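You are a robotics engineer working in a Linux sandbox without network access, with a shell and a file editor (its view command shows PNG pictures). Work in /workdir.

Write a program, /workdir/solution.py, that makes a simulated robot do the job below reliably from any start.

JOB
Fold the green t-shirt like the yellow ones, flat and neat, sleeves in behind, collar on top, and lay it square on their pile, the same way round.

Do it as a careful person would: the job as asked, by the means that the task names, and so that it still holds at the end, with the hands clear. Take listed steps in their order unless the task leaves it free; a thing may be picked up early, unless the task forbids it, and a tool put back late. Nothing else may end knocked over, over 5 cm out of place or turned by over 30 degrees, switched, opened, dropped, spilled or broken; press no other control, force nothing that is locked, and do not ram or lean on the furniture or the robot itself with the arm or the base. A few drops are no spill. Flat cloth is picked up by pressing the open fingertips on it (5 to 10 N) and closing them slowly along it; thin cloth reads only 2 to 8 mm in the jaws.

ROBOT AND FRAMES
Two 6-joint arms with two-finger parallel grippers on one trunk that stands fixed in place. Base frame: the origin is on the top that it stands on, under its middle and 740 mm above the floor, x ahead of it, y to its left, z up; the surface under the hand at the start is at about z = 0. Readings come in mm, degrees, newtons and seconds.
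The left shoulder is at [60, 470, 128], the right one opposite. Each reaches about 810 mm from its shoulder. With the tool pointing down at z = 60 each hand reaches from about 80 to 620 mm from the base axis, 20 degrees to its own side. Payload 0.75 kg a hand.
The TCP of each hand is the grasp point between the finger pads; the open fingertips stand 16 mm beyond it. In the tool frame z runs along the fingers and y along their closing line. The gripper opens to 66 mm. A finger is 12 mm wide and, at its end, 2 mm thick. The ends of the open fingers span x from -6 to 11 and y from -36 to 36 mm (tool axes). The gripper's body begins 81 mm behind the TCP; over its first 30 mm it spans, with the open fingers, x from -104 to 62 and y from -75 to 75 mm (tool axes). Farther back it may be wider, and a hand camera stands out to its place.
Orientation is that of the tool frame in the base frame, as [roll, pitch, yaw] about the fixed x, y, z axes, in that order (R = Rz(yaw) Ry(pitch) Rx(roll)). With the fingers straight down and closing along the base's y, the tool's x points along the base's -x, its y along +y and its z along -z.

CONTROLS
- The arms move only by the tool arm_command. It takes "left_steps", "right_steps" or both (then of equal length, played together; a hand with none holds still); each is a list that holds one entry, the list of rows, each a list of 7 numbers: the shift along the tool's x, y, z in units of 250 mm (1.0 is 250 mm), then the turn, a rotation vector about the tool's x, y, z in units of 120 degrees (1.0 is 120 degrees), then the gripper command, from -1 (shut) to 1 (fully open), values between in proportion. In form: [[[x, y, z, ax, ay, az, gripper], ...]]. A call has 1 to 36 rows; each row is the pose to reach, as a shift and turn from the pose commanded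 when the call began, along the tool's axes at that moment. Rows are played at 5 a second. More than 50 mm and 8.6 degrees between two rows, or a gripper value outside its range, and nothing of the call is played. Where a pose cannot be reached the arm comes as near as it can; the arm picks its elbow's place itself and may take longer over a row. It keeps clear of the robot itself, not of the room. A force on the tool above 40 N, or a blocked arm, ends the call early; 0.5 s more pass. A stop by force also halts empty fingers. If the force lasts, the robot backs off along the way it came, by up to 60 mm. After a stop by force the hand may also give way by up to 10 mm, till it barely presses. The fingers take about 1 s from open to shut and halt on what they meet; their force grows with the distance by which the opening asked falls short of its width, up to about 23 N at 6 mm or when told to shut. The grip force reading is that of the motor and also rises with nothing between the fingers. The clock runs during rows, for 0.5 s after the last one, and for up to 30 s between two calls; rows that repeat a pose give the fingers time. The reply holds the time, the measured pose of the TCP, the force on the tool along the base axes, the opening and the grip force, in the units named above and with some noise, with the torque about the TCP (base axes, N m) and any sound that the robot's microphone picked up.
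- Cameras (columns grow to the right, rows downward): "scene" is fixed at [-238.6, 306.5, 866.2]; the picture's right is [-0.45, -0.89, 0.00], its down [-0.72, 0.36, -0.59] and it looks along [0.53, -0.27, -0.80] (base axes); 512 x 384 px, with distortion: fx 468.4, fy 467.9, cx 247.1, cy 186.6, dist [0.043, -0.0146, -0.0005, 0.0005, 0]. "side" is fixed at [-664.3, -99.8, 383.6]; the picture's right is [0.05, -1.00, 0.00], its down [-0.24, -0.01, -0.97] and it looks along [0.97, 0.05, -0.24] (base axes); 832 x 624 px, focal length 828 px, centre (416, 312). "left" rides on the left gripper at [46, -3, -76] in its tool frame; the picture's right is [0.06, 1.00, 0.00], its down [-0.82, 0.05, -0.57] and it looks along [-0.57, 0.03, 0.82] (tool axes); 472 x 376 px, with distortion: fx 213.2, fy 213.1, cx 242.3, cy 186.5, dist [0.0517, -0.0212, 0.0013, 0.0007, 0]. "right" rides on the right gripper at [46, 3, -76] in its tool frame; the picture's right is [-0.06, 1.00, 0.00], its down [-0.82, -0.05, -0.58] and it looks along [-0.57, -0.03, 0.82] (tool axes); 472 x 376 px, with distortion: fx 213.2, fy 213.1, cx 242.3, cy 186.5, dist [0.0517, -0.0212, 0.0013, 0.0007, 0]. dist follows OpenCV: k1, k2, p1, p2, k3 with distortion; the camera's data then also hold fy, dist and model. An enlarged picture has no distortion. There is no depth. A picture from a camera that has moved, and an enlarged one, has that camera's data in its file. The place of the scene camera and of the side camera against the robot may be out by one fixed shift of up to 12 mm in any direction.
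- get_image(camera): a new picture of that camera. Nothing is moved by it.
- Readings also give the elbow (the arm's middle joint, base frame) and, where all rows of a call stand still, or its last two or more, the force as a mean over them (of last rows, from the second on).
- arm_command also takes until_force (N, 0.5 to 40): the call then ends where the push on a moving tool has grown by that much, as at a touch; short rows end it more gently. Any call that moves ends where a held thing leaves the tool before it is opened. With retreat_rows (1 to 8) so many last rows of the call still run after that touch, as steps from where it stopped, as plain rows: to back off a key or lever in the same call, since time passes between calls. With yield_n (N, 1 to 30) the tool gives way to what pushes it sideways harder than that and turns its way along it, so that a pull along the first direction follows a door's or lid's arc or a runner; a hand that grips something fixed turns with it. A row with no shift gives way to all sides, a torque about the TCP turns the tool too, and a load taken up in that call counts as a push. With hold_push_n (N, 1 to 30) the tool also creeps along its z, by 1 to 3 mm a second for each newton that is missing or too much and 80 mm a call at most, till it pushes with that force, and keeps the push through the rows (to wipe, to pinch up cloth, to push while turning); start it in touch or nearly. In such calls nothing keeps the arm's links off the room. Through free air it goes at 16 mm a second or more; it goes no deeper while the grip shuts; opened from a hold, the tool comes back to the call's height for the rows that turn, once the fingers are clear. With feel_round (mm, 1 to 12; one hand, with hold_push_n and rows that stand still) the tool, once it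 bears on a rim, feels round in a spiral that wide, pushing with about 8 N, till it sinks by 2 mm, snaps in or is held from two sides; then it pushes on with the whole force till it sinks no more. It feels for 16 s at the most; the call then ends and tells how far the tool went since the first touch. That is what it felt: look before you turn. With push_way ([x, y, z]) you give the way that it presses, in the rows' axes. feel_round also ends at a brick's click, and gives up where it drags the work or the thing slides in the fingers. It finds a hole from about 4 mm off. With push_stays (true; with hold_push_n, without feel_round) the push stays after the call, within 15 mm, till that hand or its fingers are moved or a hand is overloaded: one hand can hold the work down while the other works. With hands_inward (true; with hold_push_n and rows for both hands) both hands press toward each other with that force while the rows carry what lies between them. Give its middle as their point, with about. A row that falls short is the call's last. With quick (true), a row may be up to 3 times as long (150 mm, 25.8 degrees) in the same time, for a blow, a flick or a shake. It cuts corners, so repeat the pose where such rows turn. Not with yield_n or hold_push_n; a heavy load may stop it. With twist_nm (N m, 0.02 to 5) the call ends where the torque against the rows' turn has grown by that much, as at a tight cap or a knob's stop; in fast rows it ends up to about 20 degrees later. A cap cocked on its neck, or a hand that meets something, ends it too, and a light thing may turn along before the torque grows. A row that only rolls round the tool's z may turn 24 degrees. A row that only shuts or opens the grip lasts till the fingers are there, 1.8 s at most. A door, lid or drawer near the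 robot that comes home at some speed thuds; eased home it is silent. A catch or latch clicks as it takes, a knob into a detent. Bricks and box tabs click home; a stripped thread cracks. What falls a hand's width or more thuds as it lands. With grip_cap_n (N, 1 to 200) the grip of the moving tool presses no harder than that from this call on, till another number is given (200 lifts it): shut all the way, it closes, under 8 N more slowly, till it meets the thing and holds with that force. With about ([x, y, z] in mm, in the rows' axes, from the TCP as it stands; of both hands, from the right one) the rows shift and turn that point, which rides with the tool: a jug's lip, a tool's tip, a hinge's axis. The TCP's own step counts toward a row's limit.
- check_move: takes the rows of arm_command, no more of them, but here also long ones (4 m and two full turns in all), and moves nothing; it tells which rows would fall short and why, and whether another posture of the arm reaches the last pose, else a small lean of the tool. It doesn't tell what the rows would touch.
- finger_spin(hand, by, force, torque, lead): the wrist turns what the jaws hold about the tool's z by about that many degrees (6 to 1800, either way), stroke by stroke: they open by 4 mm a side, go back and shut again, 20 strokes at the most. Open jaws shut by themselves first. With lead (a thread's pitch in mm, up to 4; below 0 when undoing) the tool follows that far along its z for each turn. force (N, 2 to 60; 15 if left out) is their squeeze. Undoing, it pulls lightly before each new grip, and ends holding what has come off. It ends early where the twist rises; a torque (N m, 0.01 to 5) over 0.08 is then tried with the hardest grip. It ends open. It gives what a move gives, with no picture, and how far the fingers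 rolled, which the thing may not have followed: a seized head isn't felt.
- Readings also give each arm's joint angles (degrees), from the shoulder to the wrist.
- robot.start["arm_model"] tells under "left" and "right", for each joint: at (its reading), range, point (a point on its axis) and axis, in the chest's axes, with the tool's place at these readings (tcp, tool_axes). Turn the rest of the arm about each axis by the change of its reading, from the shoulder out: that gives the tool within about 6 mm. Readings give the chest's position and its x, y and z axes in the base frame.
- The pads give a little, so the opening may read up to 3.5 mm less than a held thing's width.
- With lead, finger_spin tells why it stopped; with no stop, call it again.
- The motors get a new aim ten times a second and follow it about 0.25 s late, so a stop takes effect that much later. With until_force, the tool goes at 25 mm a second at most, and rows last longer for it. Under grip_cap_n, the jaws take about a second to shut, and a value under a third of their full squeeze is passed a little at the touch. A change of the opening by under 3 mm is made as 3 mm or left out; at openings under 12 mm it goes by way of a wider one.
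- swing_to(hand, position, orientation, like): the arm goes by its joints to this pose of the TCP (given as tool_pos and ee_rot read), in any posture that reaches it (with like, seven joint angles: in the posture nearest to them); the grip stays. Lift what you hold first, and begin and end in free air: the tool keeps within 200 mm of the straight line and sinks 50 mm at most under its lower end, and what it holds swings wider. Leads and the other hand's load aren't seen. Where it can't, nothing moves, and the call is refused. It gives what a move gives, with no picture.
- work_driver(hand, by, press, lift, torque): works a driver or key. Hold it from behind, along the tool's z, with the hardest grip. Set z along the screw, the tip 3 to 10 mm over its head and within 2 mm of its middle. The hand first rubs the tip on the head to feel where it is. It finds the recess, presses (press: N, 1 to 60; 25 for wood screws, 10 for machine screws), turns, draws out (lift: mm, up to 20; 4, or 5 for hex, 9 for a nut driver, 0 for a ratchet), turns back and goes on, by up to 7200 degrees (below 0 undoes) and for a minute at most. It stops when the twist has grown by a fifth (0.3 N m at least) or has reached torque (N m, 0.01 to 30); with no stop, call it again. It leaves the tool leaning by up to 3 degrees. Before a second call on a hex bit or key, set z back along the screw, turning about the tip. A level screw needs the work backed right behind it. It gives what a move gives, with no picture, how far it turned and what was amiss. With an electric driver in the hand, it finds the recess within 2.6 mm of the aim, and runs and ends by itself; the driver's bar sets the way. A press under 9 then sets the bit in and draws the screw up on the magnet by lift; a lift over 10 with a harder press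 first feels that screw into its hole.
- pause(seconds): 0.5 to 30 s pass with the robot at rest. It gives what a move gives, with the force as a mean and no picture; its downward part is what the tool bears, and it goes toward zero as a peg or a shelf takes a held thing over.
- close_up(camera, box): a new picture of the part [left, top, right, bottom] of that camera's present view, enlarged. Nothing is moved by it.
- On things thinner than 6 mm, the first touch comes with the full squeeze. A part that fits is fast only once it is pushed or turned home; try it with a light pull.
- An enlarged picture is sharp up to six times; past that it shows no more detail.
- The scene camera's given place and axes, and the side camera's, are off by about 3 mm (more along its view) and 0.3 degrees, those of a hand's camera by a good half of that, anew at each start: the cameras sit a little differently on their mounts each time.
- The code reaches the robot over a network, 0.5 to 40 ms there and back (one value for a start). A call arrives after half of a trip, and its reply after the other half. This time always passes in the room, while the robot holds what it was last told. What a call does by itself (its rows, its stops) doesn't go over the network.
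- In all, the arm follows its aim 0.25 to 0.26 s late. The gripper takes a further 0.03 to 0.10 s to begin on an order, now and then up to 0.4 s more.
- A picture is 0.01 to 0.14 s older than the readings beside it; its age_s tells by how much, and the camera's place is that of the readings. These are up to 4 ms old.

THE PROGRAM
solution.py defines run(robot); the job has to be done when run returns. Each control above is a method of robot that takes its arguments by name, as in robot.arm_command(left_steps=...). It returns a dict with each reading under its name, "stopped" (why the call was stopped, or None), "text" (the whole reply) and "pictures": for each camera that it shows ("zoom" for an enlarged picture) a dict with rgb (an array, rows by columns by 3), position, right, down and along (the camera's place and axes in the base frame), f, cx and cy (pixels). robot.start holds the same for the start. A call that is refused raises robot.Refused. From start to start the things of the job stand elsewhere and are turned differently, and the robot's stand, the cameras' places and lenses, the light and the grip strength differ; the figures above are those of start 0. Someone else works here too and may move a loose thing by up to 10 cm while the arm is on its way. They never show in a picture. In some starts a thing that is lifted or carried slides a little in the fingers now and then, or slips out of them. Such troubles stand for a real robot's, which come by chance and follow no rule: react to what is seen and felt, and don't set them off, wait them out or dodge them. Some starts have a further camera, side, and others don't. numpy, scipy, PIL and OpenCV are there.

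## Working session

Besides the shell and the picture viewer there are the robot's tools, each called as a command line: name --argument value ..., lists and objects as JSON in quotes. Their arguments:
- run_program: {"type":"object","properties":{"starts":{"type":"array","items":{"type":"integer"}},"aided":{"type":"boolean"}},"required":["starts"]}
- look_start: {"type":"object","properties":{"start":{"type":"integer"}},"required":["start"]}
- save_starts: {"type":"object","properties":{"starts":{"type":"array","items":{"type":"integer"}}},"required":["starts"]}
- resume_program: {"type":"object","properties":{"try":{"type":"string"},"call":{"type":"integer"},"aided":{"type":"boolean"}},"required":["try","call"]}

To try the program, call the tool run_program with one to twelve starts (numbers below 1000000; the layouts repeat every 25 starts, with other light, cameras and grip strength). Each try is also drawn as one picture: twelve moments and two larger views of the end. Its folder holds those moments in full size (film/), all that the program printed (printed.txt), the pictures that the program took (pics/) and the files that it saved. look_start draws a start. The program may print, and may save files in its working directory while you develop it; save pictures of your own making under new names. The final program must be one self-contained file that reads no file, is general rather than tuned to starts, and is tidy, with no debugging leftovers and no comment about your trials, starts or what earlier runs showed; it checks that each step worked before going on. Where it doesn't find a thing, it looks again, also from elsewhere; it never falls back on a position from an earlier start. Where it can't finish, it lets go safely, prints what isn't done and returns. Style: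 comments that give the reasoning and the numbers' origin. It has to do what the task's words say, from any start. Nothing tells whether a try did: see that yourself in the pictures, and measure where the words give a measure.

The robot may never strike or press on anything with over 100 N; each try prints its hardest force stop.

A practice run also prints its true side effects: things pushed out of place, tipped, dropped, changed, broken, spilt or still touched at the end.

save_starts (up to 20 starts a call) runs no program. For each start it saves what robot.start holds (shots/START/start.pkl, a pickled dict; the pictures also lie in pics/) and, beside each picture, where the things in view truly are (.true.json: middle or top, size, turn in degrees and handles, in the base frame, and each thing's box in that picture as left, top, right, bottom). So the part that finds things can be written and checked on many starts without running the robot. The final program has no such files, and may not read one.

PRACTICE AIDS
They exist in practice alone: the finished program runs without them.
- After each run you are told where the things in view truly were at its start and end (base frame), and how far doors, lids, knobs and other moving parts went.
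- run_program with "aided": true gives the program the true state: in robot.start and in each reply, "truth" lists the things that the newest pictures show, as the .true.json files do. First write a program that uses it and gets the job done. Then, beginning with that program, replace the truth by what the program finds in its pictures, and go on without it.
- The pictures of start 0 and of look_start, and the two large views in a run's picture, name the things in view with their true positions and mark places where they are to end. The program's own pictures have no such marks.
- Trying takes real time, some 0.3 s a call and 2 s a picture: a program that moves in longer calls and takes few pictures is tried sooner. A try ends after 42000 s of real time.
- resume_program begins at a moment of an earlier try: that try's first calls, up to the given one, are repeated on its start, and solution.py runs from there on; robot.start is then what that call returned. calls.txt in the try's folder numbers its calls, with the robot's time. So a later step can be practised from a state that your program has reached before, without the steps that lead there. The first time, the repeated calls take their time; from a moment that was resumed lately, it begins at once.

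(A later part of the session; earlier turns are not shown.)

```bash
cd /workdir; cat src/d_view.py src/e_see.py src/f_room.py
```

```text
# ------------------------------------------------------------------- cameras
class View:
    """One picture and the place of its camera."""

    def __init__(self, camera, picture, reading):
        self.camera, self.rgb = camera, picture['rgb']
        self.focal = np.array([picture['f'], picture.get('fy') or picture['f']], float)
        self.centre = np.array([picture['cx'], picture['cy']], float)
        self.dist = np.array(np.zeros(5) if picture.get('dist') is None else picture['dist'], float)
        self.given = (np.array(picture['position'], float),
                      np.array([picture[k] for k in ('right', 'down', 'along')], float).T)
        self.pos, self.axes = self.given
        self.clear = np.ones(self.rgb.shape[:2], np.uint8)
        if camera in HANDS:
            self.joints = joint_angles(camera, reading)
            tcp, tool = forward(camera, self.joints)
            self.mount = tool.T @ (self.pos - tcp), tool.T @ self.axes
            self.hide_fingers(reading[camera + '_gripper_width'])

    def hide_fingers(self, opening):
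        """Blank the hand's own fingers: two wedges from the fingertips to the picture's rim."""
        rows, cols = self.clear.shape
        offset, axes = self.mount
        for side in (-1, 1):
            tip = (np.array([0, side * (opening / 2 - 7), 16]) - offset) @ axes
            u, v = tip[:2] / tip[2] * self.focal + self.centre - (0, 26)
            inner = u + side * 0.3 * (rows - v) * (opening > 15)
            wedge = [(u, v), (u + side * cols, v + 10), (u + side * cols, rows), (inner, rows)]
            cv2.fillPoly(self.clear, [np.int32(wedge)], 0)

    def correct(self, error):
        """Place the camera by its error: turn (3), shift (3) and the arm's joint offsets (6)."""
        pos, axes = self.given
        if self.camera in HANDS:
            tcp, tool = forward(self.camera, self.joints + error[6:])
            pos, axes = tcp + tool @ self.mount[0], tool @ self.mount[1]
        self.pos = pos + axes @ error[3:6]
        self.axes = axes @ turned(np.eye(3), error[:3])

    def pixels(self, points):
        """Where points show in the picture; far outside it for those that are not in view."""
        p = ((points - self.pos) @ self.axes).astype(np.float32)
        depth = np.maximum(p[..., 2], 1)
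        x, y = p[..., 0] / depth, p[..., 1] / depth
        r2 = np.minimum(x * x + y * y, 9)
        k1, k2, p1, p2, k3 = self.dist.astype(np.float32)
        gain = 1 + r2 * (k1 + r2 * (k2 + r2 * k3))
        uv = np.stack([x * gain + 2 * p1 * x * y + p2 * (r2 + 2 * x * x),
                       y * gain + 2 * p2 * x * y + p1 * (r2 + 2 * y * y)], -1)
        uv = (uv * self.focal + self.centre).astype(np.float32)
        uv[(p[..., 2] < 1) | (r2 > 2.6)] = -1000    # beyond the corners the lens model folds back
        return uv

    def rays(self, uv):
        """Unit rays through pixels, in the camera's own axes."""
        matrix = np.array([[self.focal[0], 0, self.centre[0]],
                           [0, self.focal[1], self.centre[1]], [0, 0, 1]])
        xy = cv2.undistortPoints(np.float64(uv).reshape(-1, 1, 2), matrix, self.dist).reshape(-1, 2)
        ray = np.c_[xy, np.ones(len(xy))]
        return ray / norm(ray)[:, None]

    def sample(self, points):
        """The colours at a grid of points, and which of these points are in the clear picture."""
        uv = self.pixels(points)
        rgb = cv2.remap(self.rgb, uv, None, cv2.INTER_LINEAR, borderMode=cv2.BORDER_REPLICATE)
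        return rgb.astype(np.float32), cv2.remap(self.clear, uv, None, cv2.INTER_NEAREST) > 0


def plane(xs, ys, zs):
    """A grid of points; one of the three coordinates is a single number."""
    return np.stack(np.meshgrid(xs, ys, zs, indexing='ij'), -1).squeeze().astype(np.float32)


def landmarks(view, grid):
    """SIFT features of a view that is first flattened on a plane, so that all views look alike."""
    rgb, seen = view.sample(grid)
    seen = cv2.erode(np.uint8(seen & (rgb.max(-1) > 40)), np.ones((7, 7), np.uint8))
    # Blue shows wood grain and mortar best; the logarithm evens out the cameras' brightness.
    grey = np.uint8(np.clip(70 * np.log(rgb @ np.float32([.15, .3, .75]) + 10) - 140, 0, 255))
    keys, looks = cv2.SIFT_create(600, contrastThreshold=0.008).detectAndCompute(grey, seen)
    if len(keys) < 3:
        return None
    spots = np.float32([k.pt for k in keys])[:, None]
    points = cv2.remap(grid, spots, None, cv2.INTER_LINEAR)[:, 0]
    return points, view.rays(view.pixels(points)), looks


def matches(views, grid, gate):
    """Pairs of like features at most gate apart on the plane: view, view, ray, ray in each row."""
    marks = [(i, m) for i, m in enumerate(landmarks(v, grid) for v in views) if m]
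    found = [np.zeros((0, 8))]
    for n, (i, (points_i, rays_i, looks_i)) in enumerate(marks):
        for j, (points_j, rays_j, looks_j) in marks[:n]:
            unlike = (looks_i ** 2).sum(1)[:, None] + (looks_j ** 2).sum(1) - 2 * looks_i @ looks_j.T
            apart = (points_i ** 2).sum(1)[:, None] + (points_j ** 2).sum(1) - 2 * points_i @ points_j.T
            unlike[apart > gate ** 2] = 1e6
            best = unlike.argmin(1)
            first, second = np.partition(unlike, 1, axis=1)[:, :2].T
            # Lowe's ratio test (0.7, squared), and each must be the other's best match.
            ok = (first < 0.5 * second) & (first < 220 ** 2)
            ok &= unlike.argmin(0)[best] == np.arange(len(best))
            found.append(np.c_[np.tile((i, j), (ok.sum(), 1)), rays_i[ok], rays_j[best[ok]]])
    return np.vstack(found)


def calibrate(views, wall):
    """Find each camera's error (see View.correct) by making all views agree with each other.

    The hands' cameras are turned by degrees against their readings, which is centimetres on the
    table. A constant offset in each joint explains that, and it tells where the fingers truly are.
    """
    cameras = sorted({v.camera for v in views})
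    # Spreads to be expected: mounts as the robot's data give them, joints as far as they are off.
    hand = [.2] * 3 + [1.5] * 3 + [1.2, .7, .7, 3, 3, 4]
    fixed = [.25] * 3 + [5.] * 3
    spreads = [hand if c in HANDS else fixed for c in cameras]
    cuts, spread = np.cumsum([len(s) for s in spreads]), np.r_[np.concatenate(spreads), 30.]

    def apply(x):
        errors = dict(zip(cameras, np.split(x, cuts)))
        for view in views:
            view.correct(errors[view.camera])
        return errors

    def misfit(x, pairs, on_wall):
        """How far, as an angle in hand-camera pixels, the two rays of each pair miss each other."""
        apply(x)
        pos, axes = np.array([v.pos for v in views]), np.array([v.axes for v in views])
        i, j = pairs[:, :2].astype(int).T
        a = np.einsum('nij,nj->ni', axes[i], pairs[:, 2:5])
        b = np.einsum('nij,nj->ni', axes[j], pairs[:, 5:8])
        base = pos[j] - pos[i]
        skew = (base * np.cross(a, b)).sum(1) / np.sqrt(
            (np.cross(base, a) ** 2 + np.cross(base, b) ** 2).sum(1) + 1)
        # Features on the wall must also meet in its plane; those on the table may be at any height.
        far_a = (wall + x[-1] - pos[i, 0]) / np.maximum(a[:, 0], .05)
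        far_b = (wall + x[-1] - pos[j, 0]) / np.maximum(b[:, 0], .05)
        gap = (a * far_a[:, None] - b * far_b[:, None] - base)[:, 1:]
        gap *= (2 * np.clip(np.minimum(a[:, 0], b[:, 0]), .3, 1) / (far_a + far_b))[:, None]
        return 213 * np.where(on_wall[:, None], gap, np.c_[skew, 0 * skew])

    x = np.zeros(len(spread))
    # A second round on the corrected views needs only a narrow gate, which keeps like bricks apart.
    for gate, scales in ((110, (20, 20, 10, 10, 5, 5, 3, 3, 2, 2)), (25, (3, 2, 1.5, 1.5, 1, 1))):
        apply(x)
        across = np.arange(-800, 800, 2.5)
        behind = matches(views, plane(wall + x[-1], across, np.arange(0, 600, 2.5)), gate)
        below = matches(views, plane(np.arange(-200, wall, 2.5), across, 10), gate + 15)
        pairs = np.vstack([behind, below])
        on_wall = np.arange(len(pairs)) < len(behind)
        for scale in scales:    # Gauss-Newton; false matches lose weight as the scale narrows
            miss = misfit(x, pairs, on_wall)
            slope = np.stack([(misfit(x + step, pairs, on_wall) - miss).ravel() / 1e-3
                              for step in 1e-3 * np.eye(len(x))], 1)
            weight = np.repeat((1 + (norm(miss) / scale) ** 2) ** -2, 2) / max(scale, 1.5) ** 2
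            x -= np.linalg.solve(slope.T @ (slope * weight[:, None]) + np.diag(spread ** -2),
                                 slope.T @ (weight * miss.ravel()) + x / spread ** 2)
    agreeing = int((norm(misfit(x, pairs, on_wall)) < 1).sum())
    return apply(x), agreeing


# -------------------------------------------------------------------- seeing
CELL = 2.5    # mm; about what a hand camera resolves from 450 mm up
MAP_X, MAP_Y = np.arange(-160, 800, CELL), np.arange(-560, 660, CELL)


def cells(points):
    """Row and column of plane points in a map of the table."""
    return (np.asarray(points, float) - (MAP_X[0], MAP_Y[0])) / CELL


def spots(mask):
    """The plane points of the set cells of a map."""
    return np.argwhere(mask) * CELL + (MAP_X[0], MAP_Y[0])


def outline_of(mask):
    return spots(mask & ~ndimage.binary_erosion(mask))


def lookup(table_map, points):
    return ndimage.map_coordinates(table_map, np.moveaxis(cells(points), -1, 0), order=1, mode='nearest')


def filled(polygon):
    mask = np.zeros((len(MAP_X), len(MAP_Y)), np.uint8)
    cv2.fillPoly(mask, [np.int32(np.round(16 * cells(polygon)[:, ::-1]))], 1, shift=4)
    return mask > 0


def signed_distance(mask):
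    """mm to the outline of a mask, below zero inside it."""
    outside, inside = (cv2.distanceTransform(np.uint8(m), cv2.DIST_L2, cv2.DIST_MASK_PRECISE)
                       for m in (~mask, mask))
    return CELL * np.where(mask, .5 - inside, outside - .5)


def largest(mask, thinnest=3, share=1.):
    """The largest patch of a mask and those with at least that share of its area.

    They come without holes and without parts thinner than so many cells.
    """
    mask = cv2.morphologyEx(np.uint8(mask), cv2.MORPH_OPEN, np.ones((thinnest, thinnest), np.uint8))
    outlines = cv2.findContours(mask, cv2.RETR_EXTERNAL, cv2.CHAIN_APPROX_SIMPLE)[0]
    areas = [cv2.contourArea(outline) for outline in outlines]
    kept = [outline for outline, area in zip(outlines, areas) if area >= share * max(areas)]
    return cv2.drawContours(np.zeros_like(mask), kept, -1, 1, -1) > 0


def tone(rgb):
    """Hue (0 red, 1 yellow), less its rise with brightness. It parts table, wall and yellow shirts."""
    return (rgb[..., 1] - rgb[..., 2]) / np.maximum(rgb[..., 0] - rgb[..., 2], 1) - 0.0016 * rgb[..., 0]


def saturation(rgb):
    return 1 - rgb.min(-1) / np.maximum(rgb.max(-1), 1)


def table_look(view):
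    """Tone, saturation and red of the table in a view: cast and exposure differ among pictures."""
    rgb, seen = view.sample(plane(np.arange(-50, 560, 10), np.arange(-400, 400, 10), 0))
    wood = rgb[seen & (saturation(rgb) > .3) & (rgb[..., 0] > np.maximum(rgb[..., 1], 100))]
    if len(wood) < 50:
        return None
    # The tone is taken below the median, since a part of these samples may lie on the yellow shirts.
    return np.percentile(tone(wood), 40), np.median(saturation(wood)), np.median(wood[:, 0])


def greenness(rgb, table=None):
    """+1 on the shirt, -1 off it: nothing else on the table is more green than both red and blue."""
    excess = (rgb[..., 1] - np.maximum(rgb[..., 0], rgb[..., 2] + 3)) / (rgb[..., 1] + 10)
    return np.clip(excess / 0.08, -1, 1)


def yellowness(rgb, table):
    """The yellow shirts' tone lies 0.13 to 0.2 above the table's; dark pixels have no sure tone."""
    score = np.clip((tone(rgb) - table[0] - 0.08) / 0.03, -1, 1)
    vivid = (saturation(rgb) > 0.65 * table[1]) & (rgb[..., 0] > np.maximum(rgb[..., 1], 110))
    return np.where(vivid, score, -1)


def drabness(rgb, table):
    """The basket has under 0.65 of the table's saturation or, in its own shadow, of its brightness."""
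    likeness = np.minimum(saturation(rgb) / table[1], rgb[..., 0] / table[2])
    return np.where(greenness(rgb) < 1, np.clip((.71 - likeness) / .06, -1, 1), -1)


def bareness(rgb, table):
    """The wall's tone lies 0.12 below the table's, and the wall is darker."""
    return np.clip((tone(rgb) + 0.0016 * (rgb[..., 0] - 200) - table[0] + 0.12) / 0.04, -1, 1)


def fuse(views, measure, height):
    """A map of a measure (-1 to 1) on the level plane at that height; 0 where nothing was seen."""
    grid = plane(MAP_X, MAP_Y, height)
    total, weights = np.zeros(grid.shape[:2], np.float32), 1e-5
    for view in views:
        table = table_look(view)
        if table is None and measure is not greenness:
            continue
        rgb, seen = view.sample(grid)
        score = measure(rgb, table)
        # The robot is black or dark grey: it hides the table rather than tells about it.
        bright = rgb.max(-1)
        robot = (bright < 30) | ((bright < 110) & (saturation(rgb) < .3)) | (rgb[..., 2] > rgb[..., 1])
        seen &= ~(robot & (score < .5))
        # Near and steep views count most: they are the sharpest and err least with height.
        ray = grid - np.float32(view.pos)
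        far2 = (ray * ray).sum(-1)
        weight = seen * (view.focal[0] ** 2 * ray[..., 2] ** 4 / far2 ** 3) ** 1.5
        total, weights = total + weight * score, weights + weight
    return np.float32(total / weights)


def far_edge(views):
    """x of the table's far edge, where the wall begins."""
    profile = fuse(views, bareness, 0)[:, abs(MAP_Y + 80) < 260].mean(1)
    return MAP_X[np.cumsum(profile * (MAP_X > 350)).argmax()]


def shading(view, grid):
    """Fine shading without the overall brightness, and where it is in view."""
    rgb, seen = view.sample(grid)
    light = np.log(rgb.sum(-1) + 20)
    return cv2.GaussianBlur(light, (0, 0), 1) - cv2.GaussianBlur(light, (0, 0), 4), seen


class Pile:
    """The top yellow shirt: middle, heading of its collar, length, width and the height of its top."""

    def __init__(self, views, known=None):
        self.top = known.top if known else 40.
        self.find_outline(views)
        if known:
            self.heading = known.heading + wrap(self.heading - known.heading, 180)
            return
        steep = [v for v in views if v.camera in HANDS
                 and norm(v.pos[:2] - self.middle) < 1.2 * (v.pos[2] - self.top)]
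        self.top = max(np.arange(15., 100, 2), key=lambda z: self.agreement(steep, z))
        self.find_outline(views)
        # The collar is the only marked shading on the shirt.
        marks, count = 0, 1e-3
        for texture, seen in (shading(view, self.grid(self.top)) for view in steep):
            seen = ndimage.binary_erosion(seen, iterations=6, border_value=1)
            marks, count = marks + (abs(texture) * seen).sum(1), count + seen.sum(1)
        ends = np.array_split(marks / count, 3) if steep else [np.zeros(1)] * 3
        if ends[0].mean() > ends[2].mean():
            self.heading = wrap(self.heading + 180)

    def find_outline(self, views):
        yellow = fuse(views, yellowness, self.top)
        core = largest(cv2.GaussianBlur(yellow, (0, 0), 1) > 0, 15)
        # The core is free of streaks of light grain; the collar's tips lie within 15 mm of it.
        points = spots(largest((yellow > 0) & (signed_distance(core) < 15)))
        if len(points) * CELL ** 2 < 100 ** 2:
            raise Setback('the yellow pile is not in view')
        _, size, turn = cv2.minAreaRect(np.float32(points))
        self.heading = wrap(turn + 90 * (size[1] > size[0]), 180)
        low, high = np.percentile(placed(points, 0, -self.heading), (.3, 99.7), axis=0)
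        self.middle = placed((low + high) / 2, 0, self.heading)
        self.length, self.width = high - low + CELL

    def grid(self, height):
        """Points on the shirt, 25 mm in from its edges."""
        half = np.array([self.length, self.width]) / 2 - 25
        grid = plane(np.arange(-half[0], half[0], 1.5), np.arange(-half[1], half[1], 1.5), height)
        grid[..., :2] = placed(grid[..., :2], self.middle, self.heading)
        return grid

    def agreement(self, views, height):
        """How well the views' shading coincides at that height; it is best at the true top."""
        layers = [np.clip(texture, -.05, .05) * seen
                  for texture, seen in (shading(v, self.grid(height)) for v in views)]
        return (sum(layers) ** 2 - sum(layer ** 2 for layer in layers)).sum() if layers else 0

    def outline(self, margin=0.):
        half = np.array([self.length, self.width]) / 2 + margin
        return placed(half * [(1, 1), (-1, 1), (-1, -1), (1, -1)], self.middle, self.heading)


# ------------------------------------------------------------------ the room
# Balls (x, y, z, radius in the tool frame) that hold fingers, rail, camera, bracket and wrist.
BALLS = np.array([(0, 0, -8, 24), (0, 22, -48, 24), (0, -22, -48, 24), (0, 48, -100, 30),
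                  (0, -48, -100, 30), (36, 0, -100, 32), (-40, 0, -100, 32), (-80, 0, -100, 28),
                  (0, 0, -150, 45), (0, 0, -200, 48)], float)
# The robot's mast leans back from a post at the origin. Radii and heights as the cameras show them.
MAST, MAST_SLOPE, POST, POST_TOP, BASKET_RIM = 28., .33, 48., 110., 72.
ARM_FOOT, TURRET, TURRET_TOP = 115., 65., 200.    # each arm stands on a plate and turns on a turret
# How far from its shoulder a hand gets: upright, to pinch, and leaning, to put cloth down.
REACH, LONG_REACH, NEAREST = 610., 700., 185.


def body(hand, q):
    """Middles and radii of the balls round a hand and its forearm at the joint angles q."""
    tcp, axes = forward(hand, q)
    wrist, along = tcp - HAND * axes[:, 2], (rot_z(q[0]) @ rot_y(q[1] + q[2]))[:, 2]
    forearm = wrist - np.outer((60, 120, 180, 240), along)
    return np.vstack([tcp + BALLS[:, :3] @ axes.T, forearm]), np.r_[BALLS[:, 3], [42] * 4]


def gap_between(one, other):
    return (norm(one[0][:, None] - other[0]) - one[1][:, None] - other[1]).min()


class Room:
    """What the shirt and the hands must keep clear of: wall, basket, pile and the robot's feet."""

    def __init__(self, views):
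        self.far, self.pile = far_edge(views), Pile(views)
        self.to_basket = np.full((len(MAP_X), len(MAP_Y)), 1000.)
        self.update(views)

    def update(self, views):
        """Find the basket in these views, and map the free part of the table anew."""
        # At the rim's height, the foot of the wall shows up to 40 mm before the table's edge.
        ahead = ((MAP_X > 200) & (MAP_X < self.far - 45))[:, None] & (abs(MAP_Y) < 530)
        basket = largest((fuse(views, drabness, BASKET_RIM) > 0) & ahead, 35)
        if basket.any():
            self.to_basket = signed_distance(basket)
        table = plane(MAP_X, MAP_Y, 0)[..., :2]
        self.to_pile = signed_distance(filled(self.pile.outline(4)))
        # Cloth rides up on the pile, but the basket turns it over. Behind the post the table may end.
        self.free = np.min([self.to_basket - 15, self.to_pile + 5, self.far - table[..., 0], table[..., 0] + POST,
                            norm(table) - POST] + [norm(table - SHOULDER[h][:2]) - ARM_FOOT for h in HANDS], 0)

    def ground(self, xy):
        """Height of what the cloth lies on at this point."""
        return self.pile.top if lookup(self.to_pile, [xy])[0] < 0 else 0.

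    def clearance(self, balls):
        """How far a body keeps off wall, basket and robot, and all but its fingers off pile and table."""
        middles, radii = balls
        xy, z = middles[:, :2], middles[:, 2]
        mast = np.hypot(xy[:, 0] + MAST_SLOPE * np.maximum(z - POST_TOP, 0), xy[:, 1]) - MAST
        solid = np.min([self.far + 12 - xy[:, 0], np.maximum(lookup(self.to_basket, xy), z - BASKET_RIM),
                        np.maximum(norm(xy) - POST, z - POST_TOP), mast]
                       + [np.maximum(norm(xy - SHOULDER[h][:2]) - TURRET, z - TURRET_TOP) for h in HANDS], 0)
        below = np.minimum(np.maximum(lookup(self.to_pile, xy), z - self.pile.top), z)
        return min((solid - radii).min(), (below - radii)[3:].min())

    def access(self, hand, xy, reach=REACH):
        """By how many mm points on the table lie within the part where this hand can work."""
        out = norm(xy - SHOULDER[hand][:2])
        return np.min([reach - out, out - NEAREST, self.far - 50 - xy[..., 0], norm(xy) - POST - 25,
                       lookup(self.to_basket, xy) - 50], 0)

    def place(self, outline, visits, headings, curtain=None):
        """Origin and heading that give an outline the most room, with its visits in reach.

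        A visit is a hand, a point in the outline's frame and that hand's reach there. The curtain
        (hand -> point) is where the cloth hangs down before it is laid, between mast and wall.
        """
        rim = along(np.vstack([outline, outline[:1]]), 30)
        cover = np.vstack([rim] + [rim.mean(0) + part * (rim[::2] - rim.mean(0)) for part in (.25, .6)])
        origins = plane(np.arange(90, self.far, 7.5), np.arange(-400, 400, 7.5), 0)[..., :2].reshape(-1, 2)
        options = []
        for turn in headings:
            margins = [lookup(self.free, origins[:, None] + placed(cover, 0, turn)).min(1)]
            # Cloth may brush a thing but a hand must get there: its margins count double.
            margins += [2 * self.access(hand, origins + placed(point, 0, turn), reach)
                        for hand, point, reach in visits]
            if curtain:
                hanging = origins[:, None] + placed(along(list(curtain.values()), 30), 0, turn)
                margins.append(np.maximum(hanging[..., 0], abs(hanging[..., 1])).min(1) - POST)
                for hand, point in curtain.items():
                    top = origins + placed(point, 0, turn)
                    out = norm(top - SHOULDER[hand][:2])
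                    margins += [2 * (LONG_REACH - out), 2 * (out - 120), 2 * (self.far - 25 - top[:, 0])]
            score = -special.logsumexp(-np.array(margins) / 10, axis=0)    # a soft minimum
            options.append((score.max(), turn, score.argmax()))
        _, turn, best = max(options)
        return Lie(origins[best].astype(float), turn)
```

```bash
cd /workdir; cat src/g_skills.py src/h_shirt.py
```

```text
# -------------------------------------------------------------------- skills
# Fingertips (x, y, z), yaw and lean of the right hand; the left one mirrors it. The tour shows
# wall and table from varied wrist angles, for the calibration. From the first lookout a hand sees
# the table under it and, between its fingers, the middle; from the second it sees the middle whole.
TOUR = [(380, -170, 190, 45, 0), (330, -130, 160, 75, 20), (190, -210, 280, 140, 0),
        (190, -220, 290, 65, 0), (350, -300, 290, -5, 0), (340, -230, 300, 40, 0)]
LOOKOUTS = [(380, -300, 330, 90, 0), (380, -240, 350, 90, 22)]
# The leans to choose from for a hand that holds cloth; x is away from its shoulder.
LEANS = np.array([(0, 0)] + [size * unit(way) for size in range(15, 110, 15)
                             for way in range(0, 360, 30) if size <= 60 or unit(way)[0] > .4])
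CLOTH = 4.       # thickness of the shirt lying flat, back and front together
PRESS = 5.       # at 400 mm from its shoulder an arm gives 1.5 N a mm, so this presses with about 8 N
JAWS = 30.       # opening for a pinch: it takes in a corner and little else
ROOMY = 25.      # a gap that leaves room for the arms' lag and for the cameras' error


def mirrored(hand, x, y, z, yaw, lean):
    return Pose((x, -y * SIDE[hand], z), -yaw * SIDE[hand], lean * unit(-yaw * SIDE[hand]))


def green_mask(views, height=CLOTH):
    """The map of the shirt. A hand that hides a part of it may cut it into patches."""
    mask = largest(fuse(views, greenness, height) > 0, share=.1)
    if mask.sum() * CELL ** 2 < 50 ** 2:
        raise Setback('the green shirt is not in view')
    return mask


def crowding(gap):
    """The cost of a gap: nothing where it is roomy, steeply more as it closes."""
    return (np.maximum(ROOMY - gap, 0) / 8) ** 2 + 10 * np.maximum(3 - gap, 0)


class Skills:
    """Looking, pinching, carrying and letting go."""

    def __init__(self, robot):
        self.robot, self.arms, self.errors = robot, Arms(robot), {}
        self.room, self.views = None, []

    def pictures(self, *cameras):
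        views = []
        for camera in cameras:
            picture = self.robot.get_image(camera=camera)['pictures'][camera]
            views.append(View(camera, picture, self.arms.reading))
            if camera in self.errors:
                views[-1].correct(self.errors[camera])
        return views

    def enlarged(self, view, points):
        """An enlarged picture of these points, by a camera that still is where it took that view."""
        uv = view.pixels(points)
        box = np.r_[uv.min(0), uv.max(0)]
        if (box < 0).any() or (box[2:] > view.rgb.shape[1::-1]).any():
            return []
        picture = self.robot.close_up(camera=view.camera, box=[int(edge) for edge in box])['pictures']['zoom']
        zoom = View(view.camera, picture, self.arms.reading)
        zoom.correct(self.errors[view.camera])
        return [zoom]

    def go(self, poses):
        """Take empty hands to poses: straight, or by a detour, or one after the other.

        The still row at the end lets the arms settle, for a picture is older than its readings.
        """
        now = {h: self.arms.pose[h] for h in poses}
        up = {h: p.moved(z=max(120 - p.tip[2], 0)) for h, p in now.items()}
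        ahead = {h: p.but(tip=np.maximum(p.tip, (240, -np.inf, 200))) for h, p in now.items()}
        back = {h: p.moved(-110 * unit(azimuth(h, p.tip))) for h, p in up.items()}
        routes = [[up, poses], [up, ahead, poses], [back, poses]]
        routes += [[{h: via[h]} for h in order for via in (detour, poses)]
                   for detour in (up, ahead, back) for order in itertools.permutations(poses)]
        for route in routes:
            with contextlib.suppress(Blocked):
                return self.arms.move(*route, poses)
        raise Blocked('a hand finds no free way')

    def view_from(self, poses):
        self.go(poses)
        return self.pictures(*poses)

    def get_bearings(self):
        """Calibrate the hands and their cameras, and find wall, basket and pile."""
        views = []
        for stop in TOUR + LOOKOUTS:
            views += self.view_from({h: mirrored(h, *stop) for h in HANDS})
        views += self.pictures('scene')
        # The wall stands about a finger's width behind the table's edge.
        errors, agreeing = calibrate(views, far_edge(views) + 15)
        if agreeing < 100:
            raise Setback('the cameras do not agree with each other')
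        self.errors = errors
        self.arms.offsets = {h: errors[h][6:] for h in HANDS}
        self.room = self.arms.room = Room(views)
        self.views = views

    def free_hands(self):
        return [h for h in HANDS if self.arms.pose[h].opening > 0]

    def rest(self, *hands):
        home = {h: mirrored(h, *LOOKOUTS[0]) for h in hands}
        self.go({h: p for h, p in home.items() if norm(p.tip - self.arms.pose[h].tip) > 1})

    def survey(self):
        """Look at the table with the free hands."""
        hands = self.free_hands()
        self.rest(*hands)
        self.views = self.pictures('scene', *hands)
        self.views += self.view_from({h: mirrored(h, *LOOKOUTS[1]) for h in hands})

    def look_at(self, hand, xy, distance=330.):
        """A picture that has this point amid its clear band, as steep as the arm can make it."""
        yaw = azimuth(hand, xy)
        for lean in range(0, 60, 5):
            # The camera is 92 mm behind the fingertips and 46 mm beside them; the band
            # above the fingers has its middle 10 degrees ahead of the tool's axis.
            camera = at(xy, 0) - distance * tool_axes(yaw, (lean + 10) * unit(yaw))[:, 2]
            pose = Pose(camera + tool_axes(yaw, lean * unit(yaw)) @ (-46, 0, 92), yaw, lean * unit(yaw))
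            if self.arms.joints_for(hand, pose, 0) is not None:
                with contextlib.suppress(Blocked):
                    return self.view_from({hand: pose})
        return []

    def postures(self, hand, tip, yaw, opening):
        """Poses in which to pinch at tip, as (cost, pose, body), best first.

        The jaws should close across yaw. Leaning about their closing line keeps both tips on the
        cloth and adds reach; turning off yaw does too, and both make room for the other hand.
        """
        found, straight = [], azimuth(hand, tip)
        for turn, lean in itertools.product(range(-180, 180, 15), range(-30, 60, 10)):
            off, twist = wrap(turn, 180), wrap(yaw + turn - straight)
            if abs(twist) > 150 or abs(off) > 60:
                continue
            pose = Pose(tip, straight + twist, lean * unit(straight + twist), opening)
            joints = [self.arms.joints_for(hand, pose.moved(z=z), 0) for z in (20, -10)]
            if all(q is not None for q in joints):
                balls = body(hand, joints[1] + self.arms.offsets[hand])
                cost = (off / 20) ** 2 + (lean / 25) ** 2 + (twist / 100) ** 2
                found.append((cost + crowding(self.room.clearance(balls) + 10), pose, balls))
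        if not found:
            raise Blocked(f'the {hand} hand cannot reach {np.round(tip)}')
        return sorted(found, key=lambda option: option[0])[:30]

    def aim(self, finders, jaws, height):
        """The best poses for the finders' points that keep the two hands clear of each other."""
        mask = green_mask(self.views, height)
        found = {h: find(mask) for h, find in finders.items()}
        options = [self.postures(h, at(found[h][0], self.room.ground(found[h][0])), found[h][1], jaws)
                   if h in found else [(0, None, self.arms.body(h))] for h in HANDS]
        pair = min(itertools.product(*options),
                   key=lambda p: p[0][0] + p[1][0] + crowding(gap_between(p[0][2], p[1][2])))
        return {h: option[1] for h, option in zip(HANDS, pair) if h in found}

    def pinch(self, finders, jaws=JAWS, height=CLOTH):
        """Pinch the cloth. A finder (one for each hand) gives a point and a yaw from the shirt's map."""
        for harder in (1, 1.5, 2):
            # A last look from close by sharpens the aim, and shows if the shirt was moved meanwhile.
            planned = self.aim(finders, jaws, height)
            self.views += self.view_from({h: p.moved(-1.8 * p.lean, 130, opening=OPEN)
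                                          for h, p in planned.items()})
            self.nip(self.aim(finders, jaws, height), PRESS * harder)
            finders = {h: find for h, find in finders.items() if not self.arms.holds(h)}
            if not finders:
                return
            self.release(*finders)
            self.survey()
        raise Setback('the cloth could not be pinched')

    def nip(self, poses, press):
        """Press the open fingertips on the cloth, shut them along it and lift it a little."""
        arms = self.arms
        arms.move({h: p.moved(z=55) for h, p in poses.items()},
                  {'step': 20, **{h: p.moved(z=16) for h, p in poses.items()}})
        # Friction holds each hand some millimetres off its aim, and will do so again on the way down.
        lags = {h: np.clip(arms.tip(h) - p.moved(z=16).tip, (-8, -8, -2), (8, 8, 14)) for h, p in poses.items()}
        poses = {h: p.but(tip=p.tip - lags[h]) for h, p in poses.items()}
        arms.move({'step': 9, **poses})
        give = {h: norm((p.tip - SHOULDER[h])[:2]) / 400 for h, p in poses.items()}    # a longer arm is softer
        poses = {h: p.but(tip=at(p.tip, arms.tip(h)[2] - lags[h][2] - press * give[h])) for h, p in poses.items()}
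        shut = {h: p.but(opening=0) for h, p in poses.items()}
        lifted = {'step': 15, **{h: p.moved(z=40) for h, p in shut.items()}}
        try:
            arms.move(poses, shut, shut, lifted)
        except Setback as stop:
            # A pleat that gives way between the closing jaws is taken for a thing that has been lost.
            if 'left the tool' not in str(stop):
                raise
            arms.move(shut, lifted)

    def leanings(self, hand, pose):
        """The leans with which a hand reaches a pose: the poses, their costs and their bodies."""
        found = []
        for lean in placed(LEANS, 0, azimuth(hand, pose.tip)):
            q = self.arms.joints_for(hand, pose.but(lean=lean), 0)
            if q is not None:
                balls = body(hand, q + self.arms.offsets[hand])
                cost = (norm(lean) / 35) ** 2 + (q[3] / 70) ** 2 + crowding(self.room.clearance(balls))
                found.append((pose.but(lean=lean), cost, balls))
        if not found:
            raise Blocked(f'the {hand} hand cannot reach {pose.tip.round()}')
        return list(zip(*found))

    def path_through(self, stations):
        """Poses at most 150 mm apart through the stations. The jaws turn as the cloth does."""
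        def facing(tips):
            return heading(tips[L] - tips[R]) if len(tips) == 2 else azimuth(*next(iter(tips.items())))

        path = [{h: self.arms.pose[h] for h in stations[0]}]
        for station in stations:
            start = {h: p.tip for h, p in path[-1].items()}
            count = 1 + int(max(norm(station[h] - start[h]) for h in start) / 150)
            for part in np.arange(1, count + 1) / count:
                tips = {h: start[h] + part * (station[h] - start[h]) for h in start}
                turn = wrap(facing(tips) - facing({h: p.tip for h, p in path[-1].items()}))
                # The wrist rolls 175 degrees either way; leaning may use up the last 35 of them.
                path.append({h: p.but(tip=tips[h], yaw=np.clip(p.yaw + turn, azimuth(h, tips[h]) - 140,
                                                               azimuth(h, tips[h]) + 140))
                             for h, p in path[-1].items()})
        return path[1:]

    def guide(self, *stations, step=40.):
        """Take the held cloth through stations (hand -> fingertips), and check that it is still held.

        Each hand in turn gets the cheapest smooth run of leans that keeps it clear of the other.
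        """
        hands, path = list(stations[0]), self.path_through(stations)
        options = {h: [self.leanings(h, poses[h]) for poses in path] for h in hands}
        bodies = {h: [None if h in hands else self.arms.body(h)] * len(path) for h in HANDS}
        for hand in hands + hands[:-1]:
            total, leans, came_from = np.zeros(1), [self.arms.pose[hand].lean], []
            for (poses, costs, balls), other in zip(options[hand], bodies[OTHER[hand]]):
                before, leans = leans, np.array([p.lean for p in poses])
                steps = total + (norm(leans[:, None] - before) / 22) ** 2
                came_from.append(steps.argmin(1))
                total = steps.min(1) + costs + [crowding(gap_between(b, other)) if other else 0 for b in balls]
            best = total.argmin()
            for n in reversed(range(len(path))):
                path[n][hand], _, bodies[hand][n] = (column[best] for column in options[hand][n])
                best = came_from[n][best]
        self.arms.move(*path, step=step)
        for hand in hands:
            if not self.arms.holds(hand):
                raise Setback(f'the {hand} hand has lost the cloth')

    def carry(self, aims):
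        """Take both hands up to the aims, rising first so that the cloth is not dragged over things.

        They turn about their middle, and keep the cloth as taut all the way as it is to be there.
        """
        now, stations = {h: self.arms.pose[h].tip for h in HANDS}, []
        middles = np.array([(tips[L] + tips[R])[:2] / 2 for tips in (now, aims)])
        spans = np.array([(tips[L] - tips[R])[:2] for tips in (now, aims)])
        turn = wrap(heading(spans[1]) - heading(spans[0]))
        for part, rise in ((.1, .35), (.35, .75), (.7, .95), (1, 1)):
            middle = middles[0] + part * (middles[1] - middles[0])
            z = {h: now[h][2] + rise * (aims[h] - now[h])[2] for h in HANDS}
            half = unit(heading(spans[0]) + part * turn) * np.sqrt(norm(spans[1]) ** 2 - (z[L] - z[R]) ** 2) / 2
            stations.append({h: at(middle + SIDE[h] * half, z[h]) for h in HANDS})
        self.guide(*stations, step=45)

    def release(self, *hands):
        """Make up for the way that friction has cost, open, and rise slowly so that the cloth drops off."""
        arms = self.arms
        lags = {h: np.clip(arms.pose[h].tip - arms.tip(h), -8, 8)[:2] for h in hands}
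        if len(hands) == 2:    # what the taut cloth holds them back by is no lag
            across = unit(heading(arms.pose[L].tip - arms.pose[R].tip))
            lags = {h: lags[h] - across * (across @ (lags[h] - lags[OTHER[h]])) / 2 for h in hands}
        there = {h: arms.pose[h].moved(lags[h]) for h in hands}
        opened = {h: p.but(opening=max(JAWS, p.opening)) for h, p in there.items()}
        arms.move(there, opened, {'step': 20, **{h: p.moved(-.5 * p.lean, 40) for h, p in opened.items()}})


# ----------------------------------------------------------------- the shirt
# Its own frame: a runs from the hem to the collar, b to the left of that. The left half of its
# outline was measured on the shirt lying flat.
HEM, ARMPIT, CUFF, SLEEVE = np.array([(0., 156.), (250., 156.), (238., 197.), (312., 247.)])
SEAM, COLLAR_TIP, NAPE = np.array([(380., 152.), (423., 52.), (411., 20.)])
MIRROR = np.array([1, -1])
INSET = 14.    # an edge or corner is pinched this far in
# Stretches of the outline by which the shirt is recognised. Each has the cloth on its right.
HEM_RIM = np.array([(120, -HEM[1]), HEM * MIRROR, HEM, (120, HEM[1])])
NECK_RIM = np.array([(400, 105), COLLAR_TIP, NAPE, NAPE * MIRROR, COLLAR_TIP * MIRROR, (400, -105)])
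SLEEVE_RIM = np.vstack([CUFF, SLEEVE, SEAM, NECK_RIM[1:-1]])
FITS = 4.8    # mm; a rim that is there is missed by less on average, the best other place by more


def other_side(rim):
    return rim[::-1] * MIRROR


def below_shoulder(b):
    """The point to pinch on the shoulder line, so far from the shirt's middle."""
    return np.array([np.interp(b, (COLLAR_TIP[1], SEAM[1]), (COLLAR_TIP[0], SEAM[0])) - INSET - 1, b])


def probes(rim):
    """Points 5 mm outside and inside of a rim, and their signed distances from the cloth's edge."""
    points = along(rim)
    ahead = np.diff(np.vstack([points, rim[-1]]), axis=0)
    outward = placed(ahead / norm(ahead)[:, None], 0, 90)
    return np.vstack([points + 5 * outward, points - 5 * outward]), np.repeat((5, -5), len(points))


class Match(Lie):
    """The lie, near a given one, that puts a rim on the mask's outline; miss is its mean miss in mm."""

    def __init__(self, mask, rim, near):
        distance, (points, expected) = signed_distance(mask), probes(rim)
        middle = points.mean(0)

        def misses(x):
            return lookup(distance, placed(points - middle, x[:2], x[2] / 2)) - expected

        x = np.r_[near.world(middle), near.turn * 2]    # a degree moves the rim by about 2 mm
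        for scale in (15, 3):
            x = optimize.least_squares(misses, x, loss='cauchy', f_scale=scale, diff_step=1e-3).x
        super().__init__(placed(-middle, x[:2], x[2] / 2), wrap(x[2] / 2))
        self.rim, self.miss = rim, np.minimum(abs(misses(x)), 20).mean()

    def finder(self, point, yaw=0.):
        """A finder for this point of the shirt's own frame; it keeps the point INSET inside the edge."""
        def find(mask):
            now = Match(mask, self.rim, self)
            if now.miss > max(self.miss, FITS) + 2:
                raise Setback('the shirt no longer lies as it did')
            line = spots(abs(signed_distance(mask) + INSET) < .6 * CELL)
            return line[norm(line - now.world(point)).argmin()], now.turn + yaw
        return find


def recognise(mask, *rims):
    """The best match of one of these rims anywhere on the mask's outline, or None if none fits."""
    distance, outline, options = signed_distance(mask), outline_of(mask), []
    for rim in rims:
        (points, expected), anchor = probes(rim), rim[len(rim) // 2]
        for turn in range(0, 360, 5):
            found = lookup(distance, outline[:, None] + placed(points[::3] - anchor, 0, turn))
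            miss = np.minimum(abs(found - expected[::3]), 20).mean(1)
            options.append((miss.min(), rim, Lie(outline[miss.argmin()] - placed(anchor, 0, turn), turn)))
    _, rim, lie = min(options, key=lambda option: option[0])
    match = Match(mask, rim, lie)
    return match if match.miss < FITS else None


def corner_toward(direction, near, radius):
    """A finder for the cloth's outermost corner toward a heading, within radius of a point."""
    def find(mask):
        points, outline = spots(mask), outline_of(mask)
        close = outline[norm(outline - near) < radius]
        if len(close) < 8:
            raise Setback('a corner of the shirt is not where it should be')
        reach = close @ unit(direction)
        tip = close[(reach > reach.max() - CELL) & (norm(close - close[reach.argmax()]) < 12)].mean(0)
        outward = heading(tip - points[norm(points - tip) < 30].mean(0))
        return tip - INSET * unit(outward), outward
    return find


def edges(mask, lie, stations):
    """The least and the greatest b of the cloth at each of these values of a."""
    across = np.arange(-300., 300)
    on = lookup(np.float32(mask), lie.world(plane(stations, across, 0)[..., :2].reshape(-1, len(across), 2))) > .5
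    return across[on.argmax(1)], across[::-1][on[:, ::-1].argmax(1)]


def neckline(view, lie, height):
    """How much darker it is inside the front's neckline than on its ribbing, or None if that is hidden.

    The front is cut out about 60 mm deep; the back has only a flat band there.
    """
    steps = []
    for depth in (50, 56, 62, 68):
        b = np.linspace(-.9, .9, 41)
        arc = np.c_[COLLAR_TIP[0] - depth * (1 - abs(b) ** 2.3), COLLAR_TIP[1] * b]
        outward = placed(np.gradient(arc, axis=0), 0, 90)
        outward /= norm(outward)[:, None]
        bands = lie.world(arc + np.arange(-12, 13, 2)[:, None, None] * outward)
        rgb, seen = view.sample(np.dstack([bands, np.full(bands.shape[:2], height)]))
        if (seen & (rgb[..., 1] >= rgb[..., 0])).mean() < .9:
            return None
        light = np.log(rgb[..., 1] + 5).mean(1)
        steps.append(light[-5:].mean() - light[:5].mean())
    return max(steps)
```

```bash
cd /workdir; cat src/i_job.py
```

```text
# ------------------------------------------------------------------- the job
# This cloth is limp: whatever lies outside the line between the two hands flops over. So each hold
# lays open what the next one needs: one corner, two far corners, the shoulders, the line of a fold.
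HIGH = 545.        # the shirt hangs free from any of its points
STRETCH = 12.      # friction keeps two hands about this much closer than they are told to be
DIAGONAL = norm(SLEEVE - HEM * MIRROR) - 2 * INSET + STRETCH
TAPER = 5.         # the folded strip is this much narrower a side at the hem, which is to be hidden
LOOP = 8.          # cloth that each half of a fold's round takes up
WAD = 10.          # cloth between the fingertips and the crest of the fold that they hold
STRIP = 10.        # height of the strip's edges
TURNING = 150.
LEAD = 82.
CLOSING = 90.
PEEL = 0.
EDGE_IN = 17.
GRIP_B = 142.
TAUT = 22.
DRAG = 65.
DRAG_T = 30.
SLEEVES = False
AGAIN = False
HEM_FIRST = False


class Folder(Skills):
    """The steps of the job. Each ends in a state that it has checked, or raises Setback."""

    def take_corner(self):
        """Pinch the corner that sticks out farthest; gives the hand that has it."""
        # Seen from aside, a bulge of a heap seems to stick out beyond it: look from above.
        middle = spots(largest(green_mask(self.views))).mean(0)
        self.views += self.look_at(L if middle[1] > 0 else R, middle)
        mask = largest(green_mask(self.views))
        outline, middle = outline_of(mask), spots(mask).mean(0)
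        within = {h: self.room.access(h, outline) > -15 for h in HANDS}
        out = norm(outline - middle) * (within[L] | within[R])
        while out.any():
            hand, corner = L if within[L][out.argmax()] else R, outline[out.argmax()]
            with contextlib.suppress(Blocked):
                self.rest(OTHER[hand])
                self.pinch({hand: corner_toward(heading(corner - middle), corner, 35)})
                return hand
            out[norm(outline - corner) < 50] = 0
        raise Setback('the shirt is out of reach')

    def trail(self, hand):
        """Let the shirt hang from one hand, then draw its lowest end out on the table."""
        lie = self.room.place(np.array([(-40, -70), (220, -70), (220, 70), (-40, 70)]),
                              [(hand, (0, 0), 590), (OTHER[hand], (0, 0), REACH), (hand, (330, 0), REACH)],
                              SIDE[hand] * np.arange(90, 151, 15))
        tip = self.arms.pose[hand].tip
        self.guide({hand: at(tip, 130)}, {hand: np.maximum(tip, (170, -np.inf, 330))},
                   {hand: at(lie.world((-20, 0)), HIGH)}, step=48)
        self.guide({hand: at(lie.world((330, 0)), 260)}, step=35)
        return lie

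    def take_far_corners(self, hand):
        """From a hold with one hand to two far-apart corners in both.

        Wherever a shirt is held, a corner hangs lowest; from a corner, it is an opposite one.
        """
        for _ in range(3):
            lie = self.trail(hand)
            self.survey()
            # To the scene camera, the part that still hangs would seem to lie beyond the lowest end.
            self.views = [view for view in self.views if view.camera in HANDS]
            self.pinch({OTHER[hand]: corner_toward(lie.turn + 180, lie.origin, 260)})
            # A dragged cloth that rises to a hand is longer than its span by 0.7 of that rise.
            held = self.arms.pose[hand].tip
            if norm((held - self.arms.pose[OTHER[hand]].tip)[:2]) + .7 * held[2] > DIAGONAL - 60:
                return
            self.guide({hand: at(held, 60)})
            self.release(hand)
            self.rest(hand)
            hand = OTHER[hand]
        raise Setback('no two corners of the shirt were found')

    def lay(self, span, start, end, depth, outline, visits, headings):
        """Let the shirt hang that deep between the hands, and lay it down as they go from start to end.

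        These count along the frame of outline (its left half) and visits; see Room.place.
        """
        starts, ends = ({h: np.array([a, SIDE[h] * span / 2]) for h in HANDS} for a in (start, end))
        visits = visits + [(h, ends[h], LONG_REACH) for h in HANDS]
        lie = self.room.place(np.vstack([outline, other_side(np.array(outline))]), visits, headings, starts)
        self.carry({h: at(lie.world(starts[h]), depth + 45) for h in HANDS})
        self.guide({h: at(lie.world(ends[h]), 15) for h in HANDS}, step=35)
        self.release(*HANDS)
        return lie

    def lay_diagonal(self):
        """Laid down by two far corners, the shirt lies doubled with its shoulders or its hem open."""
        self.lay(DIAGONAL, -340 - DRAG, 0, 340, [(10, 250), (-230, 170), (-330, 130)],
                 [(h, (-250, -15 * SIDE[h]), REACH) for h in HANDS] + [(L, (-150, 230), REACH), (L, (-290, 142), REACH)], range(-30, 31, 5))

    def lay_by_sleeves(self, neck):
        left = 1 if unit(neck.turn)[0] > 0 else -1
        sides = {h: SIDE[h] * left for h in HANDS}
        self.pinch({h: corner_toward(neck.turn + 75 * sides[h], neck.world(SLEEVE * (1, sides[h])), 110) for h in HANDS})
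        self.lay_diagonal()

    def lay_by(self, end, point, yaw):
        """Take an end of the shirt by a point and its mirror image, and lay it down with the collar away."""
        left = 1 if unit(end.turn)[0] > 0 else -1    # the side of the shirt that lies to the robot's left
        sides = {h: SIDE[h] * left for h in HANDS}
        self.pinch({h: end.finder(point * (1, sides[h]), yaw * sides[h]) for h in HANDS})
        span = np.clip(norm(self.arms.pose[L].tip - self.arms.pose[R].tip), 2 * point[1] - 10, 2 * point[1] + 15)
        depth = max(point[0], COLLAR_TIP[0] - point[0]) + 7
        start = point[0] + (-depth - DRAG if point[0] > 200 else depth + DRAG_T)
        # The free part of the table runs aslant, from beside the post to beyond the pile.
        return self.lay(span + TAUT, start, point[0], depth, [(435, 60), (385, 170), (250, 190), (-20, 160)],
                 [(R, (385, -98), REACH), (L, (INSET, -93), REACH), (L, below_shoulder(GRIP_B), REACH + 60)]
                 + [(h, (INSET, SIDE[h] * 142), REACH + 50) for h in HANDS], range(-50, -4, 5))

    def find_ends(self, laid):
        """The matches of the hem and of the shoulders where they lie open, and whether the shirt is flat."""
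        self.survey()
        mask = green_mask(self.views)
        hem = recognise(mask, HEM_RIM)
        neck = recognise(mask, SLEEVE_RIM, other_side(SLEEVE_RIM))
        if laid:
            near, far = Match(mask, HEM_RIM, laid), Match(mask, NECK_RIM, laid)
            hem = near if near.miss < 9 else hem
            neck = far if far.miss < FITS else neck
            if hem is near and neck is far and -45 < hem.own(neck.world(NAPE))[0] - NAPE[0] < 15:
                return hem, neck, abs(hem.own(neck.world(NAPE))[1] - NAPE[1]) < 40
        return hem, neck, False

    def front_up(self, neck):
        """Whether the neckline shows, seen from close by."""
        patch = np.array([at(neck.world((a, b)), CLOTH) for a in (320, 435) for b in (-85, 85)])
        self.zooms = [zoom for view in self.views[-2:] for zoom in self.enlarged(view, patch)]
        hand = max(HANDS, key=lambda h: self.room.access(h, patch.mean(0)[None, :2])[0])
        for view in self.look_at(hand, patch.mean(0), 300):
            self.zooms += self.enlarged(view, patch)
        self.views += self.zooms
        self.rest(hand)
        return True

    def spread(self):
        """Lay the shirt down by one end after the other, till it lies flat on its back."""
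        done, laid = [], None
        for _ in range(9):
            hem, neck, flat = self.find_ends(laid)
            front = neck and self.front_up(neck)
            if flat and front and not (done[-1] == 'hem' and AGAIN):
                return hem, neck
            if neck and not laid and SLEEVES and 'sleeves' not in done:
                self.lay_by_sleeves(neck)
                done.append('sleeves')
            elif neck and not (laid and not front) and done[-2:] != ['shoulders'] * 2 and not (laid and hem and done[-1] == 'shoulders' and HEM_FIRST):
                laid = self.lay_by(neck, below_shoulder(GRIP_B), 0)
                done.append('shoulders')
            elif hem and not (laid and neck and not front) and done[-1:] != ['hem']:
                laid = self.lay_by(hem, HEM + (INSET, -INSET), -45)
                done.append('hem')
            else:
                self.take_far_corners(self.take_corner())
                self.lay_diagonal()
                done, laid = [], None
        raise Setback('the shirt would not lie flat on its back')

    def fold_sides(self, hem, neck):
        """Fold both sides in behind, in one move.

        Lifted by the line of its near fold, the shirt hangs with that side behind it. The other side
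        is laid down first, moving away; then the hands turn back and lay the middle on top of it.
        """
        upper = L if neck.turn > 0 else R    # the hand that takes the shoulder
        lower, near = OTHER[upper], np.array([1, SIDE[upper]])
        edge = {upper: self.room.pile.width / 2, lower: self.room.pile.width / 2 - TAPER}
        held = {upper: below_shoulder(edge[upper] + LOOP), lower: np.array([INSET, edge[lower] + LOOP])}
        self.pinch({upper: neck.finder(held[upper] * near), lower: hem.finder(held[lower] * near)})
        ends = {upper: held[upper][0] + STRETCH / 2, lower: held[lower][0] - STRETCH / 2}
        # Where the fingertips would end if they went on to lay the shirt down whole.
        whole = {h: WAD - 3 * edge[h] - 2 * LOOP for h in HANDS}
        path = [({h: whole[h] + 420 for h in HANDS}, 375), ({h: whole[h] + LEAD for h in HANDS}, TURNING),
                ({h: -.75 * edge[h] for h in HANDS}, 145), ({h: .15 * edge[h] for h in HANDS}, 50),
                ({h: edge[h] - WAD for h in HANDS}, 14)]
        path = [({h: near * (ends[h], b[h]) for h in HANDS}, z) for b, z in path]
        outline = near * [(-10, -130), (-10, 100), (200, 100), (SLEEVE[0], 150), (430, 100), (430, -130)]
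        visits = [(h, path[n][0][h], LONG_REACH + 30) for h in HANDS for n in (1, -1)]
        visits += [(h, (200, SIDE[h] * 80), REACH) for h in HANDS]
        lie = self.room.place(outline, visits, SIDE[upper] * np.arange(25, 81, 5), path[0][0])
        stations = [{h: at(lie.world(points[h]), z) for h in HANDS} for points, z in path]
        self.carry(stations[0])
        self.guide(stations[1], step=32)
        self.guide(*stations[2:], step=28)
        self.release(*HANDS)
        return lie

    def find_strip(self, lie):
        """The folded strip's lie, by its edges and the tips of its collar."""
        self.survey()
        mask = green_mask(self.views, STRIP)
        stations = np.arange(30., 380, 10)
        low, high = edges(mask, lie, stations)
        slope, offset = np.polyfit(stations, (low + high) / 2, 1)
        lie = Lie(lie.world((0, offset)), lie.turn + np.degrees(np.arctan(slope)))
        cloth = lie.own(spots(mask))
        collar = cloth[abs(cloth[:, 1]) < 70, 0].max()
        if np.percentile(high - low, 80) > self.room.pile.width + 45:
            raise Setback('the sides did not fold in')
        return Lie(lie.world((collar - COLLAR_TIP[0], 0)), lie.turn)

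    def look_at_pile(self):
        """Views of the pile from above, and from the scene camera."""
        pile = self.room.pile
        views = [view for end in (-1, 1)
                 for view in self.look_at(R, pile.middle + end * 50 * unit(azimuth(R, pile.middle)), 400)]
        self.rest(R)
        return views + self.pictures('scene')

    def stack(self, lie):
        """Lift the strip by the line of its last fold, and lay both halves on the pile, collar on top."""
        pile = self.room.pile = Pile(self.look_at_pile(), self.room.pile)    # it may have been moved
        self.room.update([])
        length = pile.length + 6
        fold = COLLAR_TIP[0] - length - LOOP

        def by_edge(hand):
            def find(mask):
                edge = np.median(edges(mask, lie, fold + np.arange(-30, 31, 10))[hand == L])
                return lie.world((fold, edge - SIDE[hand] * EDGE_IN)), lie.turn + CLOSING
            return find

        self.pinch({h: by_edge(h) for h in HANDS}, 40, STRIP)
        taken = {h: self.arms.pose[h].tip for h in HANDS}
        on_pile, apart = Lie(pile.middle, pile.heading), norm(taken[L] - taken[R]) + STRETCH / 2 * (CLOSING > 0)

        def over(ahead, height):
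            return {h: at(on_pile.world((ahead, SIDE[h] * apart / 2)), pile.top + height) for h in HANDS}

        self.guide({h: at(taken[h][:2] + PEEL * unit(lie.turn), length + 25) for h in HANDS}, step=30)
        self.carry(over(length / 2 + 55, length + 25))
        # The mast can keep the left arm from the pile's near end; the right hand then does the rest.
        for short in range(0, 100, 15):
            with contextlib.suppress(Blocked):
                end = 15 + short - length / 2
                self.guide(over(end + 30, 32), over(end, 24), step=26)
                return self.release(*HANDS)
        raise Blocked('the pile is out of reach')

    def inspect(self):
        self.survey()
        self.views += self.look_at_pile()

    def let_go(self):
        """Put whatever is held down on the free table, and take the hands away."""
        arms = self.arms
        shut = [h for h in HANDS if arms.pose[h].opening == 0]
        lifted = [h for h in shut if arms.holds(h) and arms.pose[h].tip[2] > 110]
        with contextlib.suppress(Setback):
            if len(lifted) == 2:
                self.guide({h: at(arms.pose[h].tip, 80) for h in HANDS})
                lifted = []
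        with contextlib.suppress(Setback):
            self.release(*(h for h in shut if h not in lifted[:1]))
        with contextlib.suppress(Setback):
            self.rest(*self.free_hands())
        for hand in lifted[:1]:
            with contextlib.suppress(Setback):
                spot = self.room.place(np.array([(-150, -150), (150, -150), (150, 150), (-150, 150)]),
                                       [(h, (0, 0), 580) for h in HANDS], [0]).origin
                self.guide({hand: at(spot, 400)}, {hand: at(spot, 70)})
            with contextlib.suppress(Setback):
                self.release(hand)
                self.rest(hand)


def run(robot):
    folder = Folder(robot)
    folder.get_bearings()
    for attempt in range(ATTEMPTS):
        try:
            folder.stack(folder.find_strip(folder.fold_sides(*folder.spread())))
            folder.inspect()
            return
        except Setback as setback:
            print(f'Setback: {setback}')
            folder.let_go()


ATTEMPTS = 3
```

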